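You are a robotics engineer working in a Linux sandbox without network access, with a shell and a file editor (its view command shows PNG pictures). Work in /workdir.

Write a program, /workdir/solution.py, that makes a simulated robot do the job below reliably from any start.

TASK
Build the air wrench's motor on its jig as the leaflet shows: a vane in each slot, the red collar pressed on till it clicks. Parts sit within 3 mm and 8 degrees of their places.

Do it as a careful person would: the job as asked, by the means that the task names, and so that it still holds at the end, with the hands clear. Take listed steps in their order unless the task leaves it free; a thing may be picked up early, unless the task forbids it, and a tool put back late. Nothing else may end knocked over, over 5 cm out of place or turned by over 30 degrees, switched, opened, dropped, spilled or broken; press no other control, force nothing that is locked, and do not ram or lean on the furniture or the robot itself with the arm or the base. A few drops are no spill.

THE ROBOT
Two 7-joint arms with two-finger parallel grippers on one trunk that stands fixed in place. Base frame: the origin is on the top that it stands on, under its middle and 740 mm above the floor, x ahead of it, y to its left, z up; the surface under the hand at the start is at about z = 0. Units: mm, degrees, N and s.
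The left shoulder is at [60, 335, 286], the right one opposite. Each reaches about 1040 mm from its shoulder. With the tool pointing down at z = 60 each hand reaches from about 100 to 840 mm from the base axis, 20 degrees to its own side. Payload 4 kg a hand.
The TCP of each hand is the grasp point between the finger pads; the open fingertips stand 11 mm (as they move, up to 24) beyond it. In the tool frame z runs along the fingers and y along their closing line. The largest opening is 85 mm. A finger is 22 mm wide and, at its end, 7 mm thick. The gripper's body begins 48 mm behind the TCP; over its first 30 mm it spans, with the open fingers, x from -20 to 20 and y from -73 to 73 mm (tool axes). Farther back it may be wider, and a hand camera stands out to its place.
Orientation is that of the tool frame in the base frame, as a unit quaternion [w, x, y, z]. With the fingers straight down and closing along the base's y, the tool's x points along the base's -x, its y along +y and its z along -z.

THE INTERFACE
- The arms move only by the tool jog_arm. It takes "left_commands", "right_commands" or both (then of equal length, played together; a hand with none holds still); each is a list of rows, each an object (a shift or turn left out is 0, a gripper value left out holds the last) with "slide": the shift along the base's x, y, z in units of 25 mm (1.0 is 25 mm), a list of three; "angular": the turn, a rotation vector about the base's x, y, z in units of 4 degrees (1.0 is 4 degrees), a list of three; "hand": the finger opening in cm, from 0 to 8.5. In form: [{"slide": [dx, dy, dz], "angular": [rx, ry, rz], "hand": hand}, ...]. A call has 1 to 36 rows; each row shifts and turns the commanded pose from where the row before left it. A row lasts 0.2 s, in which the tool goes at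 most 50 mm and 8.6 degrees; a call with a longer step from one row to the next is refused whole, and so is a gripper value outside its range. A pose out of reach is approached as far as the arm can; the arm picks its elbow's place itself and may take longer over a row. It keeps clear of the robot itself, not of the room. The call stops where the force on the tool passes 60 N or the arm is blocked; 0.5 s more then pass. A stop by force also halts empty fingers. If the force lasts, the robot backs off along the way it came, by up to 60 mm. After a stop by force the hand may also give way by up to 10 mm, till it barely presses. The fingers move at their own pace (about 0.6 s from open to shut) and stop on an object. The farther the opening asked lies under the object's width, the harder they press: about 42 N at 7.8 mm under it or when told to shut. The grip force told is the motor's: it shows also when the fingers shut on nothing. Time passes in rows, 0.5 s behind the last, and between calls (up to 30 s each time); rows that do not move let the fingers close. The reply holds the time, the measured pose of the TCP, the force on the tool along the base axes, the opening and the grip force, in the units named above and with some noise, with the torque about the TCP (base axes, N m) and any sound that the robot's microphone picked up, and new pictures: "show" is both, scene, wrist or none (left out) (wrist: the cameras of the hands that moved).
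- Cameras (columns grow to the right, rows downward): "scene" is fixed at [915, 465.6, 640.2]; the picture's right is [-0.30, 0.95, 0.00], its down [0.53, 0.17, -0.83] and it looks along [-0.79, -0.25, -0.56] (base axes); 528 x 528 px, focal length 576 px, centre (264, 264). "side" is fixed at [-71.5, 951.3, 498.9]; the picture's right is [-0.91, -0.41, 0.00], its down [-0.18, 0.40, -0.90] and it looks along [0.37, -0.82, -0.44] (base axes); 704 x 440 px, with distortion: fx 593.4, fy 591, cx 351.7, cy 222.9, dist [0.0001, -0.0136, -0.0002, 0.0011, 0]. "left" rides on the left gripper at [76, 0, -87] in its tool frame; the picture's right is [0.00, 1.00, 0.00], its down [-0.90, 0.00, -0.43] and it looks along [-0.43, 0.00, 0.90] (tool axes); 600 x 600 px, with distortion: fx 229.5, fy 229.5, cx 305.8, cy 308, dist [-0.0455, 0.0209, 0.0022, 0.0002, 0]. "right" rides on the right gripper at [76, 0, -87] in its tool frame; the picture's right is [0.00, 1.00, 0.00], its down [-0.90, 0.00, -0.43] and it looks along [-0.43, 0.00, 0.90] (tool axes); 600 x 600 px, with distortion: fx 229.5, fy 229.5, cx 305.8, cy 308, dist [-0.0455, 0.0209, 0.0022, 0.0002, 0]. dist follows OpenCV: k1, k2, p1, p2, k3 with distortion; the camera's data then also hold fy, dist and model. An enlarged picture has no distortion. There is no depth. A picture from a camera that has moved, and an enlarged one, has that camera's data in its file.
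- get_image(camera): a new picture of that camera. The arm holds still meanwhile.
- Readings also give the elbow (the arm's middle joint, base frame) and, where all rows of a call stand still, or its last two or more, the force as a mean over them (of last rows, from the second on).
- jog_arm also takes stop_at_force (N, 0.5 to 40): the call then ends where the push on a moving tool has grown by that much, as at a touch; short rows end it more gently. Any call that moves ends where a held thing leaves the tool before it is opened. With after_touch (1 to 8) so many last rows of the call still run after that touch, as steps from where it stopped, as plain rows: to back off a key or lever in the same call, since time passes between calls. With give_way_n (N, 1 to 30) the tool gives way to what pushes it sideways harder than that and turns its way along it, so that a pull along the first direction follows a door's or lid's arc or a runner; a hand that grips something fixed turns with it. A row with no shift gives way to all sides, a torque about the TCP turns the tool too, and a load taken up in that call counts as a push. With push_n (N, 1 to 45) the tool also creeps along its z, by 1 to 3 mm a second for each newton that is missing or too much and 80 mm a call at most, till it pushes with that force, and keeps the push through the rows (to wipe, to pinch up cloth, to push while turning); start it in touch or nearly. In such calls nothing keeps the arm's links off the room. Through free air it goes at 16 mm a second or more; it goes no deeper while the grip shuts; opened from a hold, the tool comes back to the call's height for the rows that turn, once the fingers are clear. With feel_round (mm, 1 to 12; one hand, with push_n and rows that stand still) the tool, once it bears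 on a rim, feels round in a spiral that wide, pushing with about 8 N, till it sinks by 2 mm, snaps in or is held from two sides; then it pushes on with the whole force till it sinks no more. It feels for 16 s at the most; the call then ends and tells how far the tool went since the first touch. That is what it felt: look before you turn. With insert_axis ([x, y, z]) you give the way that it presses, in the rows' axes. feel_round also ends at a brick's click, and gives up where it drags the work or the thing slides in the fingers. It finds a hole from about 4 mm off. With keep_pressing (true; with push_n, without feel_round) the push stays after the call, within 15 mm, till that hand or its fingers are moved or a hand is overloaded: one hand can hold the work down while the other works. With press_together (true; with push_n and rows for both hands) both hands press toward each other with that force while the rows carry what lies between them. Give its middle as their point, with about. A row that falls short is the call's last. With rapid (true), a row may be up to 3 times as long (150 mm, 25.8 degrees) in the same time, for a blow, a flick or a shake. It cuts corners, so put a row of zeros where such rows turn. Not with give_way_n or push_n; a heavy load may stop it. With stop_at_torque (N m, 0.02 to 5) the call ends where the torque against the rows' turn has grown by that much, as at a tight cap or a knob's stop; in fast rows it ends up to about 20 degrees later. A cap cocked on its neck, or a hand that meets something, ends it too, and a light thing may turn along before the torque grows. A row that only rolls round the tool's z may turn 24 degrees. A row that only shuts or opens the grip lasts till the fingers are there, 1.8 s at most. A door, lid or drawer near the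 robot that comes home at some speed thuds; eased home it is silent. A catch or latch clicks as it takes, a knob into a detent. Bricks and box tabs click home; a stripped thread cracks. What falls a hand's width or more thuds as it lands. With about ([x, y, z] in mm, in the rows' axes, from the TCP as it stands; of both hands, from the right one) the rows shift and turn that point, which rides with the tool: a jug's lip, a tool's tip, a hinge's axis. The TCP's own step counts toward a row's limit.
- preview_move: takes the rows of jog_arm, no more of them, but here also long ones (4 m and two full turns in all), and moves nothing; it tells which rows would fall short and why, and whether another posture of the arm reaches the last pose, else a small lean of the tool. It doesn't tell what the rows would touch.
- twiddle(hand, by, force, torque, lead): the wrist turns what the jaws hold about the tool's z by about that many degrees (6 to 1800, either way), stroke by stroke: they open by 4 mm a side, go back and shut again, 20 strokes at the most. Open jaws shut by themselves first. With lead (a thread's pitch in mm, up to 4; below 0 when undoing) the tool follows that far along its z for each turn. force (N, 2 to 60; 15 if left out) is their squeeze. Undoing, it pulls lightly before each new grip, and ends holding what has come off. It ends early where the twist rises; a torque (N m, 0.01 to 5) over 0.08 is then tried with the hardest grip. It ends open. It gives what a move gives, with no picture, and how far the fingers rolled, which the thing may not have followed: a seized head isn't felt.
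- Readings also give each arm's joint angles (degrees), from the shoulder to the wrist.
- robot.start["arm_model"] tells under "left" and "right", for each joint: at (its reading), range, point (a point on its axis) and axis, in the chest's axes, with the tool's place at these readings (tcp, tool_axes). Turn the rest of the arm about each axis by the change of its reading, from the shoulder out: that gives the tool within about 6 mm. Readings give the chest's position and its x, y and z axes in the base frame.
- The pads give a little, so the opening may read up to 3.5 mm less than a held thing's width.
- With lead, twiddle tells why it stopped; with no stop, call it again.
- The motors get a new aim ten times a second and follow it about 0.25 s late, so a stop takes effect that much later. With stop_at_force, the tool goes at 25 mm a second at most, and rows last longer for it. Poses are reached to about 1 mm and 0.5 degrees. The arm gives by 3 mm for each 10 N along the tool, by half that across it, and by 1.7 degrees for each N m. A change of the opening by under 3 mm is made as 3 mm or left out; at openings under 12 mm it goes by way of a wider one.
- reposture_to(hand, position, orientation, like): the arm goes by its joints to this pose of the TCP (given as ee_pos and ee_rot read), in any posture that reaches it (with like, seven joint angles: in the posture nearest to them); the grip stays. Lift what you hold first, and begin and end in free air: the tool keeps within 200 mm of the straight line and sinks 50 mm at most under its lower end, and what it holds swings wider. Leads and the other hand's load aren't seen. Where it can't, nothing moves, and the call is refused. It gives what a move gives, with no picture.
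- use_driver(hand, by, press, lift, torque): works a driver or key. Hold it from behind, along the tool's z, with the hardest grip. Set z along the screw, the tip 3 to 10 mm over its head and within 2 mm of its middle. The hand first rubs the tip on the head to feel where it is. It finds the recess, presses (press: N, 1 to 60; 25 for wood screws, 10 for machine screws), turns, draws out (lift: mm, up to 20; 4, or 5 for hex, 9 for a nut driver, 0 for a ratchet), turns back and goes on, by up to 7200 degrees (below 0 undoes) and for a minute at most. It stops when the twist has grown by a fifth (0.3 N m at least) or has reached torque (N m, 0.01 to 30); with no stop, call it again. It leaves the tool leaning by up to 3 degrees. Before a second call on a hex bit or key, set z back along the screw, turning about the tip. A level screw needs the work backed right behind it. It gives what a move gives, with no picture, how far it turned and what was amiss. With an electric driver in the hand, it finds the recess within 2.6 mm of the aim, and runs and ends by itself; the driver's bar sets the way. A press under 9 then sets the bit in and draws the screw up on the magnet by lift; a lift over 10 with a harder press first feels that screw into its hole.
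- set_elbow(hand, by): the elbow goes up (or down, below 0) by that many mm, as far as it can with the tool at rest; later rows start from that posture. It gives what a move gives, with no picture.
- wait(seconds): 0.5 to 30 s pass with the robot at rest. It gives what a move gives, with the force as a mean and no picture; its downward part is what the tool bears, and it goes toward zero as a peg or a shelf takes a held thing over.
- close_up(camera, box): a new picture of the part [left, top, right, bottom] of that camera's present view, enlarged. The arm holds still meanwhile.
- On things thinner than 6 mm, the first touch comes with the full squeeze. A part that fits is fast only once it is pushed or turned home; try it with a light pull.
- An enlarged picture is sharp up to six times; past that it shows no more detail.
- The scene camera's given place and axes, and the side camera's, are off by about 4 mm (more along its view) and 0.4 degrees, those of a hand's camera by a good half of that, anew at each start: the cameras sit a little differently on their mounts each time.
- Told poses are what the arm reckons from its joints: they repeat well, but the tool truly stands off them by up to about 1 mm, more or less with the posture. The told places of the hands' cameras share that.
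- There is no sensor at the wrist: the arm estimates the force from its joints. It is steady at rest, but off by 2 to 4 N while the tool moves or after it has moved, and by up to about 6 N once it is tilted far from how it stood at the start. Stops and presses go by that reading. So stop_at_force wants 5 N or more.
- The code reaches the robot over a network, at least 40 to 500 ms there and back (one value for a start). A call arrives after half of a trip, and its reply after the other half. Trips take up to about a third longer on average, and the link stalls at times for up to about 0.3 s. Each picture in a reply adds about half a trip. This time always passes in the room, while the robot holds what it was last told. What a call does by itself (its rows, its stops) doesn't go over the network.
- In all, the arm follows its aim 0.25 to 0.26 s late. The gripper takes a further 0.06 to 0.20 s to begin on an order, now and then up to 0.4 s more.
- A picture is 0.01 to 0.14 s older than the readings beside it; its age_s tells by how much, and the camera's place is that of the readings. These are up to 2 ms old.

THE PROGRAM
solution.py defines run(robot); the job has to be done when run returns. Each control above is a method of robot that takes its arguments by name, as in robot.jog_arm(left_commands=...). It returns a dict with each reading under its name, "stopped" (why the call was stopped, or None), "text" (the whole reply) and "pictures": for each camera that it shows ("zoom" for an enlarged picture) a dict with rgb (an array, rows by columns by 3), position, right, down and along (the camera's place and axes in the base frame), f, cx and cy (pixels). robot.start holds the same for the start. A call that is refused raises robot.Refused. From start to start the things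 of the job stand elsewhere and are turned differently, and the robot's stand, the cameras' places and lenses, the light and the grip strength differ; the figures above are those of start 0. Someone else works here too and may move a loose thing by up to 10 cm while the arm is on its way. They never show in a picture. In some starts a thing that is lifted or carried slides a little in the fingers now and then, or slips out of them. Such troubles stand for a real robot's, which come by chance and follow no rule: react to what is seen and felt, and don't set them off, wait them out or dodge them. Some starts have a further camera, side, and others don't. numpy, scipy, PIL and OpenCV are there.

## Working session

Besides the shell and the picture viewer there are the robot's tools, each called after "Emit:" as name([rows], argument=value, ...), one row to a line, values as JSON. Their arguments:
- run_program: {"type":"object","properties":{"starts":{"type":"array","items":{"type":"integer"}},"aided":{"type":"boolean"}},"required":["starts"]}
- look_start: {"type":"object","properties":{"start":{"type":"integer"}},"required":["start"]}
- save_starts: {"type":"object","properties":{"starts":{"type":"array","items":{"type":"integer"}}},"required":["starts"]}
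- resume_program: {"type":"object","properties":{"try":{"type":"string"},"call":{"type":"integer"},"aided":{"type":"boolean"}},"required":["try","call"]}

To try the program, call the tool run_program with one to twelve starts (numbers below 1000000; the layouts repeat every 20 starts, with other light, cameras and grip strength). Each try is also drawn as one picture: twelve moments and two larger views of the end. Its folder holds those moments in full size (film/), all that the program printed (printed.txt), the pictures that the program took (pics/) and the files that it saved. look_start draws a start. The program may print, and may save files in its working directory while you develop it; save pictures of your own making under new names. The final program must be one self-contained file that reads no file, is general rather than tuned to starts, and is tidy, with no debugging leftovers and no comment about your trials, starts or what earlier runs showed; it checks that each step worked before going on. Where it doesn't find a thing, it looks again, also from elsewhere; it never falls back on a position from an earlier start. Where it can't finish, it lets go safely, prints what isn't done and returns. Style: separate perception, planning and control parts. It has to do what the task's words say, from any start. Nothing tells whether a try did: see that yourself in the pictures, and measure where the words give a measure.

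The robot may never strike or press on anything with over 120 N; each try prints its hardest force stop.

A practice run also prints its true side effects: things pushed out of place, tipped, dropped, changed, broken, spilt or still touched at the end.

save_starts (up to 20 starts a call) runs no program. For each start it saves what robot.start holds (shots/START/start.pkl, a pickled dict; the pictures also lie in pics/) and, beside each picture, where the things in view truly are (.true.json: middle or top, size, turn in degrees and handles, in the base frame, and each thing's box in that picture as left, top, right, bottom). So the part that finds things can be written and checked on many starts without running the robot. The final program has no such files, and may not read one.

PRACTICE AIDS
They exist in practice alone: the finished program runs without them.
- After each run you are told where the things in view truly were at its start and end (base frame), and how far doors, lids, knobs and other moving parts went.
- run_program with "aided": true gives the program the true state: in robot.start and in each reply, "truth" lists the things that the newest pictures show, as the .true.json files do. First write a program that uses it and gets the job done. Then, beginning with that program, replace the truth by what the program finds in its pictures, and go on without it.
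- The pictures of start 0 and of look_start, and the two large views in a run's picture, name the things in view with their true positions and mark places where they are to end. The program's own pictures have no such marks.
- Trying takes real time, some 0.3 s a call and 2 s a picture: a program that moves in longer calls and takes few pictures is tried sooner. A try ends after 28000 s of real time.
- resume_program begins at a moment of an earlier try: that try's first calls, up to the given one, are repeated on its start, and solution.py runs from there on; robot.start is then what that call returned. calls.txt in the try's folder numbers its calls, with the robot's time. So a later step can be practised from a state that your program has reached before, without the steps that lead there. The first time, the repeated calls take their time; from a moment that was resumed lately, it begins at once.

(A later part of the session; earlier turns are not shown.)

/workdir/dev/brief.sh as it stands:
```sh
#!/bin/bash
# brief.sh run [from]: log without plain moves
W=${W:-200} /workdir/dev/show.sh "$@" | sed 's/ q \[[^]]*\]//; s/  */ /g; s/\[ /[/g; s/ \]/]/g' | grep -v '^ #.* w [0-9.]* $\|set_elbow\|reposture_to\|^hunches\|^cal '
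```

View /workdir/v/a.png

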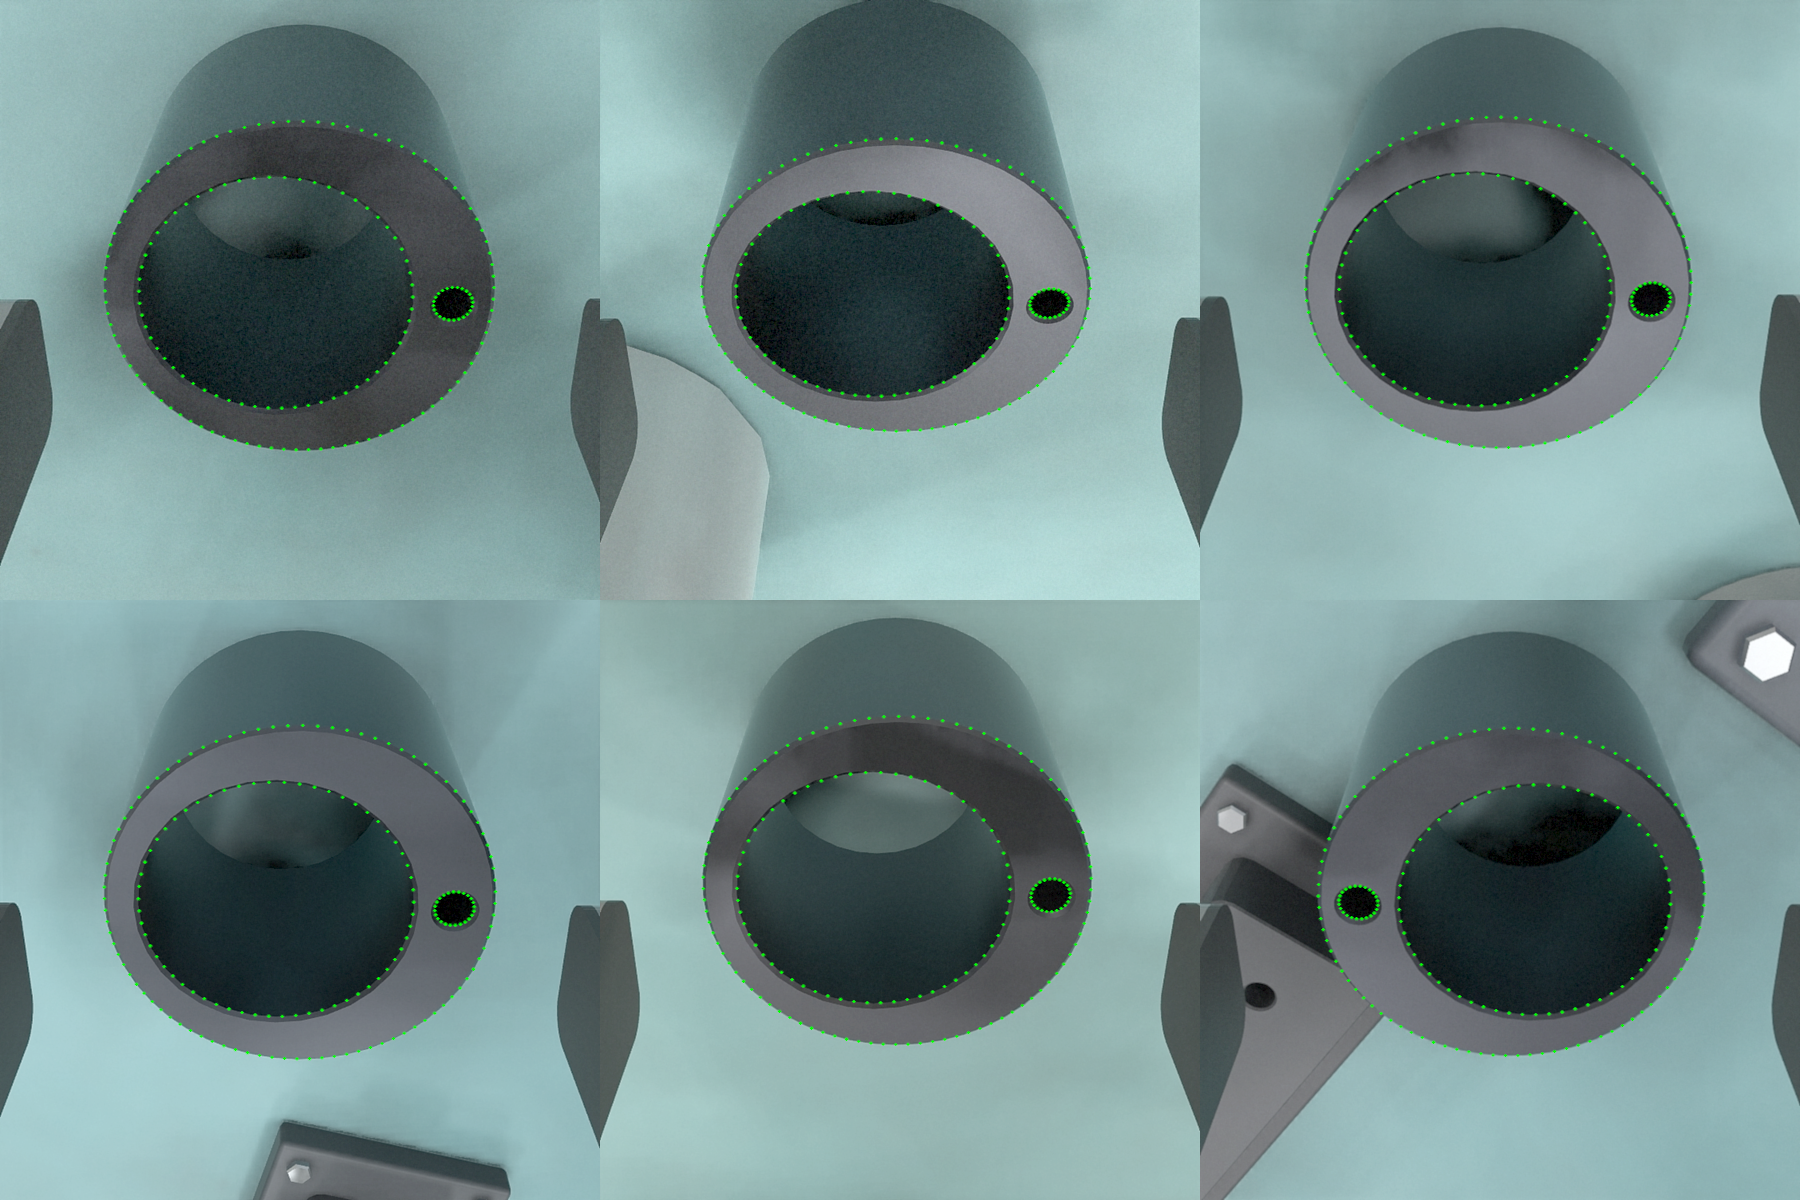

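```bash
cd /workdir && wc -l src/* && cat build.py && cat res.sh slips.sh dev/b.sh dev/part.sh
```

```text
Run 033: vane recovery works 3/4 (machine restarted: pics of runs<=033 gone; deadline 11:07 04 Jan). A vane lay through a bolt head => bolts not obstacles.
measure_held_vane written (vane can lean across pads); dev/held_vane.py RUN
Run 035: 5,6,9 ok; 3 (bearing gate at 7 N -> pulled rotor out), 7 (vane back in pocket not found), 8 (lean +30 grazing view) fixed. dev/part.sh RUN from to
   152 src/10_head.py
   109 src/11_shapes.py
   113 src/20_view.py
   125 src/21_patterns.py
   315 src/22_edges.py
    46 src/23_finding.py
   148 src/24_fallen.py
   105 src/30_room.py
   459 src/31_plans.py
   271 src/40_arm.py
   228 src/41_scout.py
   288 src/42_job.py
  2359 total
"""build.py            -> clean solution.py ; build.py spy [x] -> with logging and dev hooks"""
import glob,sys,re
text=''.join(open(f).read() for f in sorted(glob.glob('/workdir/src/*.py')))
open('/workdir/lib.py','w').write(text+'\n\ndef note(*a): print(*a) if VERBOSE[0] else 0\nVERBOSE=[0]\ndef checkpoint(j): return 0\ndef true_offset(*a): return 0\ndef reference(*a): return 0\n')
if len(sys.argv)==1: text=re.sub(r'(?m)^ +note\(.*\n','',text)
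for extra in sys.argv[1:]: text+='\n\n'+open(f'/workdir/dev/{extra}.py').read()
compile(text,'solution.py','exec'); open('/workdir/solution.py','w').write(text)
#!/bin/bash
# res.sh RUN CALL [parts]
cd /workdir; sed -e "s/folder, call = .*/folder, call = '$1', $2/" -e "s/STOP_AFTER/${3:-99}/g" dev/resume.py > dev/r_.py; python3 build.py spy r_
#!/bin/bash
# slips.sh RUN CALL nparts 'plan'   (one injected slip per part, practice only)
cd /workdir; sed -e "s/folder, call = .*/folder, call = '$1', $2; _SLIP['plan'] = $4/" -e "s/STOP_AFTER/${3:-99}/g" dev/resume.py > dev/r_.py; python3 build.py spy slip r_
#!/bin/bash
# b.sh RUN [from]: shortest log
/workdir/dev/brief.sh "$@" | grep -v '^mark\|^ref\|^ #' | sed 's/ cpu \([0-9]*\).*/ cpu \1/' | cut -c1-${W:-170}
#!/bin/bash
# part.sh RUN 'from regex' 'to regex'
awk "/$2/,/$3/" /workdir/runs/$1*/log.txt | grep -v "get_image" | sed "s/q \[[^]]*\] //; s/  */ /g; s/{'stop_at_force': \([0-9]*\).0}/S\1/; s/stopped in row \([0-9]*\) ([a-z]* hand)/row \1/; s/close_up ..pics.\([0-9]*\)_zoom.png../pic \1/" | cut -c1-${W:-220}
```

```bash
cd /workdir && cat src/10_head.py src/11_shapes.py src/20_view.py
```

```text
"""Builds the air wrench's motor on its jig, in the order of the leaflet.

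The file has four parts: geometry (what the things are like), perception (where they
are), planning (how to take and carry them) and control (the moves and the job itself).
Units are mm, degrees and N. A pose is a 4 x 4 matrix.
"""
from collections import Counter
from contextlib import contextmanager
from dataclasses import dataclass, replace
from functools import cached_property, lru_cache
from itertools import product

import cv2
import numpy as np
from scipy.optimize import least_squares
from scipy.spatial.transform import Rotation


# ======================================================================================
# Geometry
# ======================================================================================

def shift(x=0.0, y=0.0, z=0.0):
    pose = np.eye(4)
    pose[:3, 3] = x, y, z
    return pose


def screw(motion):
    """The pose for a shift and a rotation vector, six numbers in all."""
    pose = shift(*motion[:3])
    pose[:3, :3] = cv2.Rodrigues(np.radians(np.asarray(motion[3:], float)))[0]
    return pose


def turn(x=0.0, y=0.0, z=0.0):
    return screw([0, 0, 0, x, y, z])


def upright(position, yaw=0.0):
    return shift(*position) @ turn(z=yaw)


def inverse(pose):
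    result = np.eye(4)
    result[:3, :3] = pose[:3, :3].T
    result[:3, 3] = -pose[:3, :3].T @ pose[:3, 3]
    return result


def moved(pose, points):
    return np.asarray(points, float) @ pose[:3, :3].T + pose[:3, 3]


def origin(pose):
    return pose[:3, 3].copy()


def rotation_vector(pose):
    return Rotation.from_matrix(pose[:3, :3]).as_rotvec(degrees=True)


def bearing_of(vector):
    return np.degrees(np.arctan2(vector[1], vector[0]))


def heading(pose):
    """The turn about the vertical, told by the pose's y axis."""
    return bearing_of(pose[:3, 1]) - 90.0


def tilt_of(pose):
    return np.degrees(np.arccos(np.clip(pose[2, 2], -1, 1)))


def direction(angle):
    return np.array([np.cos(np.radians(angle)), np.sin(np.radians(angle)), 0.0])


def wrapped(angle, period=360.0):
    return (angle + period / 2) % period - period / 2


def length(vector):
    return float(np.linalg.norm(vector))


def apart(first, second):
    """The distance between two poses' origins."""
    return length(first[:3, 3] - second[:3, 3])


def angle_between(first, second):
    return length(rotation_vector(first @ inverse(second)))


# A part's origin is the middle of its underside, z is its axis and x points to its dowel
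# hole, along a slot (rotor) or along its width (vane). The jig's origin is on the bench.
JIG_FLOOR = 30.0
JIG_RIM = 33.6
PIN_OFFSET = 23.0       # from the motor's axis to the dowel
BORE_OFFSET = -3.5      # from the motor's axis to that of the cylinder's bore
ROTOR_SHOULDER = 55.7   # the top of the slotted body, above the rotor's lower end
ROTOR_STUB = 12.0
VANE_RADIUS = 11.6      # from the motor's axis to a vane's middle
SLOT_ANGLES = (30, -30, 90, -90, 150, -150)
POCKET_FLOOR = 8.0      # where the vanes stand in their rack and the dowel in its stand
RACK_TOP = 20.0
RACK_POCKETS = (-75, -45, -15, 15, 45, 75)
STAND_TOP = 22.0
STAND_POCKET = -35.0


@dataclass(frozen=True)
class Kind:
    name: str
    height: float
    width: float     # between the fingers
    tips: float      # height of the fingertips on the part when it is held
    seat: float      # height of its underside in the built motor
    period: float    # the turn about its axis after which it looks the same; 0 if round
    bulk: tuple      # cylinders that contain it: radius, bottom, top
    bore: float
    colour: str
    chamfer: float = 0.5
    pressed: bool = False      # whether it is a push fit
    reversible: bool = True    # whether it is the same either way up

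    @property
    def top(self):
        """The height of its top in the built motor."""
        return self.seat + self.height

    @property
    def flat(self):
        return self.height < 20

    def middle(self, pose):
        return moved(pose, [0, 0, self.height / 2])

    def turned_over(self, pose):
        return pose @ shift(z=self.height) @ turn(x=180)


DOWEL = Kind("dowel", 92, 5, 72, 14.0, 0, ((2.5, 0, 92),), 0, "steel", 1.0, pressed=True)
BRONZE = Kind("bronze end plate", 15, 58, 5.2, 30.0, 360, ((29, 0, 12), (16, 0, 15)), 6, "orange", reversible=False)
ROTOR = Kind("rotor", 80, 12, 61, 33.0, 60, ((6, 0, 80), (16.5, ROTOR_STUB, ROTOR_SHOULDER)), 0, "steel", 1.0, reversible=False)
CYLINDER = Kind("cylinder", 47, 58, 25, 42.0, 360, ((29, 0, 47),), 21, "dull")
VANE = Kind("vane", 43, 3, 38.5, 45.0, 180, ((4.75, 0, 43),), 0, "orange")
ALLOY = Kind("alloy end plate", 12, 58, 2.8, 89.0, 360, ((29, 0, 12),), 6, "steel", reversible=False)
BEARING = Kind("bearing", 8, 28, 2.8, 93.0, 0, ((14, 0, 8),), 6, "steel", pressed=True)
COLLAR = Kind("collar", 9, 22, 2.8, 101.0, 0, ((11, 0, 9),), 6, "red", pressed=True)


class Shape:
    """Boxes and cylinders, with points on their edges, for telling how near two things come."""

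    def __init__(self, frames, halves, rounds, outlines):
        self.frames, self.halves, self.rounds, self.outlines = frames, halves, rounds, outlines
        self.points = np.vstack(outlines)

    def __add__(self, other):
        return Shape(np.vstack([self.frames, other.frames]), np.vstack([self.halves, other.halves]),
                     np.hstack([self.rounds, other.rounds]), self.outlines + other.outlines)

    def at(self, pose):
        return Shape(pose @ self.frames, self.halves, self.rounds, [moved(pose, each) for each in self.outlines])

    def distances(self, points):
        """From each point to the shape; below 0 inside it."""
        local = abs((points[None] - self.frames[:, None, :3, 3]) @ self.frames[:, :3, :3])
        local[self.rounds, :, :2] = np.linalg.norm(local[self.rounds, :, :2], axis=-1, keepdims=True) * [1, 0]
        excess = local - self.halves[:, None]
        return (np.linalg.norm(np.maximum(excess, 0), axis=-1) + np.minimum(excess.max(axis=-1), 0)).min(axis=0)

    def ranges(self, eye, rays):
        """How far each ray from the eye runs till it meets the shape; infinite if it doesn't."""
        starts = (eye - self.frames[:, None, :3, 3]) @ self.frames[:, :3, :3]
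        ways = rays @ self.frames[:, :3, :3] + 1e-9
        middle, half = -starts / ways, self.halves[:, None] / abs(ways)
        a, b = (ways * ways)[..., :2].sum(-1), (starts * ways)[..., :2].sum(-1)
        square = b * b - a * ((starts * starts)[..., :2].sum(-1) - self.halves[:, :1] ** 2)
        middle[self.rounds, :, :2] = (-b / a)[self.rounds, :, None]
        half[self.rounds, :, :2] = (np.sign(square) * np.sqrt(abs(square)) / a)[self.rounds, :, None]
        near, far = (middle - half).max(-1), (middle + half).min(-1)
        return np.where((0 < near) & (near < far), near, np.inf).min(axis=0)

    @cached_property
    def bottom(self):
        return self.points[:, 2].min()

    @cached_property
    def ball(self):
        middle = self.points.mean(axis=0)
        return middle, np.linalg.norm(self.points - middle, axis=1).max()

    def gaps(self, things, far=20.0):
        """The distance to each of the things, told exactly up to far."""
        gaps = self.distances(np.array([thing.ball[0] for thing in things])) - [thing.ball[1] for thing in things]
        for k in np.flatnonzero(gaps < far):
            gaps[k] = min(self.distances(things[k].points).min(), things[k].distances(self.points).min())
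        return np.minimum(gaps, far)


def box(x, y, z):
    """A box, given by its extent along each axis."""
    spans = np.sort(np.array([x, y, z], float), axis=1)
    edges = []
    for axis in range(3):
        ticks = list(spans)
        ticks[axis] = np.linspace(*spans[axis], int(np.clip(np.ptp(spans[axis]) / 15, 2, 12)))
        edges.append(np.stack(np.meshgrid(*ticks), axis=-1).reshape(-1, 3))
    return Shape(shift(*spans.mean(axis=1))[None], np.ptp(spans, axis=1)[None] / 2, np.array([False]),
                 [np.unique(np.vstack(edges), axis=0)])


def post(radius, bottom, top):
    rims = [radius * direction(angle) + [0, 0, z] for angle in range(0, 360, 15 if radius > 8 else 45)
            for z in (bottom, (bottom + top) / 2, top)]
    return Shape(shift(z=(bottom + top) / 2)[None], np.array([[radius, radius, (top - bottom) / 2]]),
                 np.array([True]), [np.array(rims)])


def joined(shapes):
    return sum(shapes[1:], shapes[0])


FINGER_HALF_WIDTH = 11.0
WRIST_BEHIND = 309.5
CAMERA_BEHIND = 76.0


def tip_reach(opening):
    """How far the fingertips stand beyond the TCP: they swing on links of fixed length."""
    return np.sqrt(57.15 ** 2 - (opening / 2 - 4.9) ** 2) - 32.5


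WRIST_SHAPE = (box((54, 98), (-23, 23), (-112, -65)) + box((-61, 60), (-25, 25), (-122, -84))    # the camera and its bracket
               + post(46, -WRIST_BEHIND - 45, -78))


@lru_cache(maxsize=None)
def gripper_shape(opening):
    """The gripper, in the tool frame."""
    inner, tip, pad = opening / 2, tip_reach(opening), (-FINGER_HALF_WIDTH, FINGER_HALF_WIDTH)
    finger = (box(pad, (inner, inner + 7), (tip - 5, tip)) + box(pad, (inner, inner + 13), (tip - 35, tip - 5))
              + box((-16, 16), (inner, inner + 31), (-48, tip - 35)))
    return finger + finger.at(turn(z=180)) + box((-20, 20), (-73, 73), (-78, -48))


@lru_cache(maxsize=None)
def hand_shape(opening):
    return gripper_shape(opening) + WRIST_SHAPE


@lru_cache(maxsize=None)
def part_shape(kind, padding=0.0):
    if kind is VANE:
        half_x, half_y = kind.bulk[0][0] + padding, kind.width / 2 + padding
        return box((-half_x, half_x), (-half_y, half_y), (0, kind.height + padding))
    return joined([post(radius + padding, bottom, top + padding) for radius, bottom, top in kind.bulk])


# ======================================================================================
# Perception: pictures
# ======================================================================================

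class View:
    """One picture, with its camera's pose and lens."""

    def __init__(self, picture, correction, mat=None):
        self.rgb = np.asarray(picture["rgb"])
        self.open = np.ones(self.rgb.shape[:2], np.float32)    # 0 where the hand hides the room
        left, _, right = np.linalg.svd(np.column_stack([picture[k] for k in ("right", "down", "along")]))
        self.told = shift(*picture["position"])
        self.told[:3, :3] = left @ right
        self.pose = self.told @ correction
        self.focal = np.array([picture["f"], picture.get("fy", picture["f"])])
        self.centre = np.array([picture["cx"], picture["cy"]])
        self.lens = picture.get("dist")
        self.mat = self._mat_colour() if mat is None else mat

    def _mat_colour(self):
        """The colour of the bench's teal mat, against which all others are judged."""
        pixels = self.rgb[::3, ::3].reshape(-1, 3).astype(float)
        teal = (pixels[:, 1] > 1.15 * pixels[:, 0]) & (pixels[:, 1] > 60) & (pixels[:, 2] < 1.25 * pixels[:, 1])
        if teal.sum() < 50:
            return np.array([125.0, 175.0, 175.0])
        pixels = pixels[teal]
        return np.median(pixels[pixels[:, 1] >= np.percentile(pixels[:, 1], 30)], axis=0)

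    def _distorted(self, flat):
        if self.lens is None:
            return flat
        k1, k2, p1, p2, k3 = self.lens
        x, y = np.clip(flat[..., 0], -3, 3), np.clip(flat[..., 1], -3, 3)
        r2 = x * x + y * y
        scale = 1 + r2 * (k1 + r2 * (k2 + r2 * k3))
        return np.stack([x * scale + 2 * p1 * x * y + p2 * (r2 + 2 * x * x),
                         y * scale + 2 * p2 * x * y + p1 * (r2 + 2 * y * y)], axis=-1)

    def project(self, points, pose=None):
        pose = self.pose if pose is None else pose
        local = (np.asarray(points, float) - pose[:3, 3]) @ pose[:3, :3]
        return self._distorted(local[..., :2] / np.maximum(local[..., 2:], 1e-3)) * self.focal + self.centre

    def rays(self, pixels):
        """The unit vectors from the camera through these pixels."""
        flat = seen = (pixels - self.centre) / self.focal
        for _ in range(5):
            flat = flat + seen - self._distorted(flat)
        rays = np.column_stack([flat, np.ones(len(flat))]) @ self.pose[:3, :3].T
        return rays / np.linalg.norm(rays, axis=1, keepdims=True)

    def shows(self, pixels, margin=2):
        rows, columns = self.rgb.shape[:2]
        return np.all((pixels > margin) & (pixels < [columns - margin, rows - margin]), axis=-1)

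    def hide(self, solids):
        """Marks as hidden what lies behind these convex solids, each given by points."""
        for points in solids:
            points = points[(points - origin(self.pose)) @ self.pose[:3, 2] > 10]
            if len(points) > 2:
                corners = np.clip(self.project(points), -3000, 3000).astype(np.int32)
                cv2.fillConvexPoly(self.open, cv2.convexHull(corners), 0.0)

    def pixels_per_mm(self, point):
        return self.focal[0] / max(1.0, (np.asarray(point) - origin(self.pose)) @ self.pose[:3, 2])

    @staticmethod
    def sample(image, pixels):
        """The image's values at pixel positions of any shape."""
        flat = np.clip(pixels.reshape(-1, 2) - 0.5, -9, 9000).astype(np.float32)
        padded = np.resize(flat, (len(flat) // 512 + 1, 512, 2))
        values = cv2.remap(image, padded, None, cv2.INTER_LINEAR, borderMode=cv2.BORDER_REPLICATE)
        return values.reshape(-1, *image.shape[2:])[:len(flat)].reshape(*pixels.shape[:-1], *image.shape[2:])

    @cached_property
    def tones(self):
        """The picture for finding edges: smoothed, with its dark range stretched."""
        return cv2.GaussianBlur(np.sqrt(self.rgb / self.mat).astype(np.float32), (0, 0), 0.8)

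    @cached_property
    def grain(self):
        """At each pixel, the steepest slope of the tones that the camera's grain alone may give."""
        rgb = self.rgb.astype(np.float32)
        scatter = np.median(abs(rgb - cv2.GaussianBlur(rgb, (0, 0), 1.5))[::3, ::3]) / self.mat.mean()
        return np.float32(np.maximum(0.9 * scatter / (cv2.blur(self.tones.mean(axis=2), (7, 7)) + 0.01), 0.005))

    @cached_property
    def colours(self):
        """For each named colour, how much each pixel looks like it (0 to 1)."""
        ratio = np.log(cv2.GaussianBlur(self.rgb.astype(np.float32), (0, 0), 0.6) / self.mat + 0.03)
        light = ratio[..., 1]
        red, blue = ratio[..., 0] - light, ratio[..., 2] - light

        def ramp(value, zero, one):
            return np.clip((value - zero) / (one - zero), 0, 1).astype(np.float32)

        grey = ramp(red, 0.09, 0.17) * ramp(red, 0.55, 0.42) * ramp(abs(blue - 0.03), 0.2, 0.12)
        bright, bluish = grey * ramp(light, -0.15, 0.1), ramp(blue, 0.13, 0.3)
        dark = ramp(light, -0.3, -0.5) * ramp(red, 0.55, 0.42) * np.maximum(grey, ramp(light, -0.7, -1.0))
        return {
            "mat": ramp(abs(red), 0.15, 0.08) * ramp(abs(blue), 0.09, 0.04) * ramp(light, -1.0, -0.6),
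            "grey": grey, "bright": bright, "dark": dark, "blue": bluish,
            "steel": np.maximum(grey, bluish),
            "dull": np.maximum(grey - bright, dark),
            "slate": grey * ramp(light, -0.05, -0.2) * ramp(blue, 0.01, 0.04),
            "paper": ramp(red, 0.12, 0.2) * ramp(red, 0.55, 0.45) * ramp(blue, 0.0, -0.025) * ramp(blue, -0.25, -0.15)
                     * ramp(light, -0.6, -0.3),
            "orange": ramp(red, 0.3, 0.5) * ramp(blue, -0.15, -0.35),
            "red": ramp(red, 0.55, 0.85) * ramp(blue, -0.28, -0.14),
            "any": np.ones_like(grey),
        }
```

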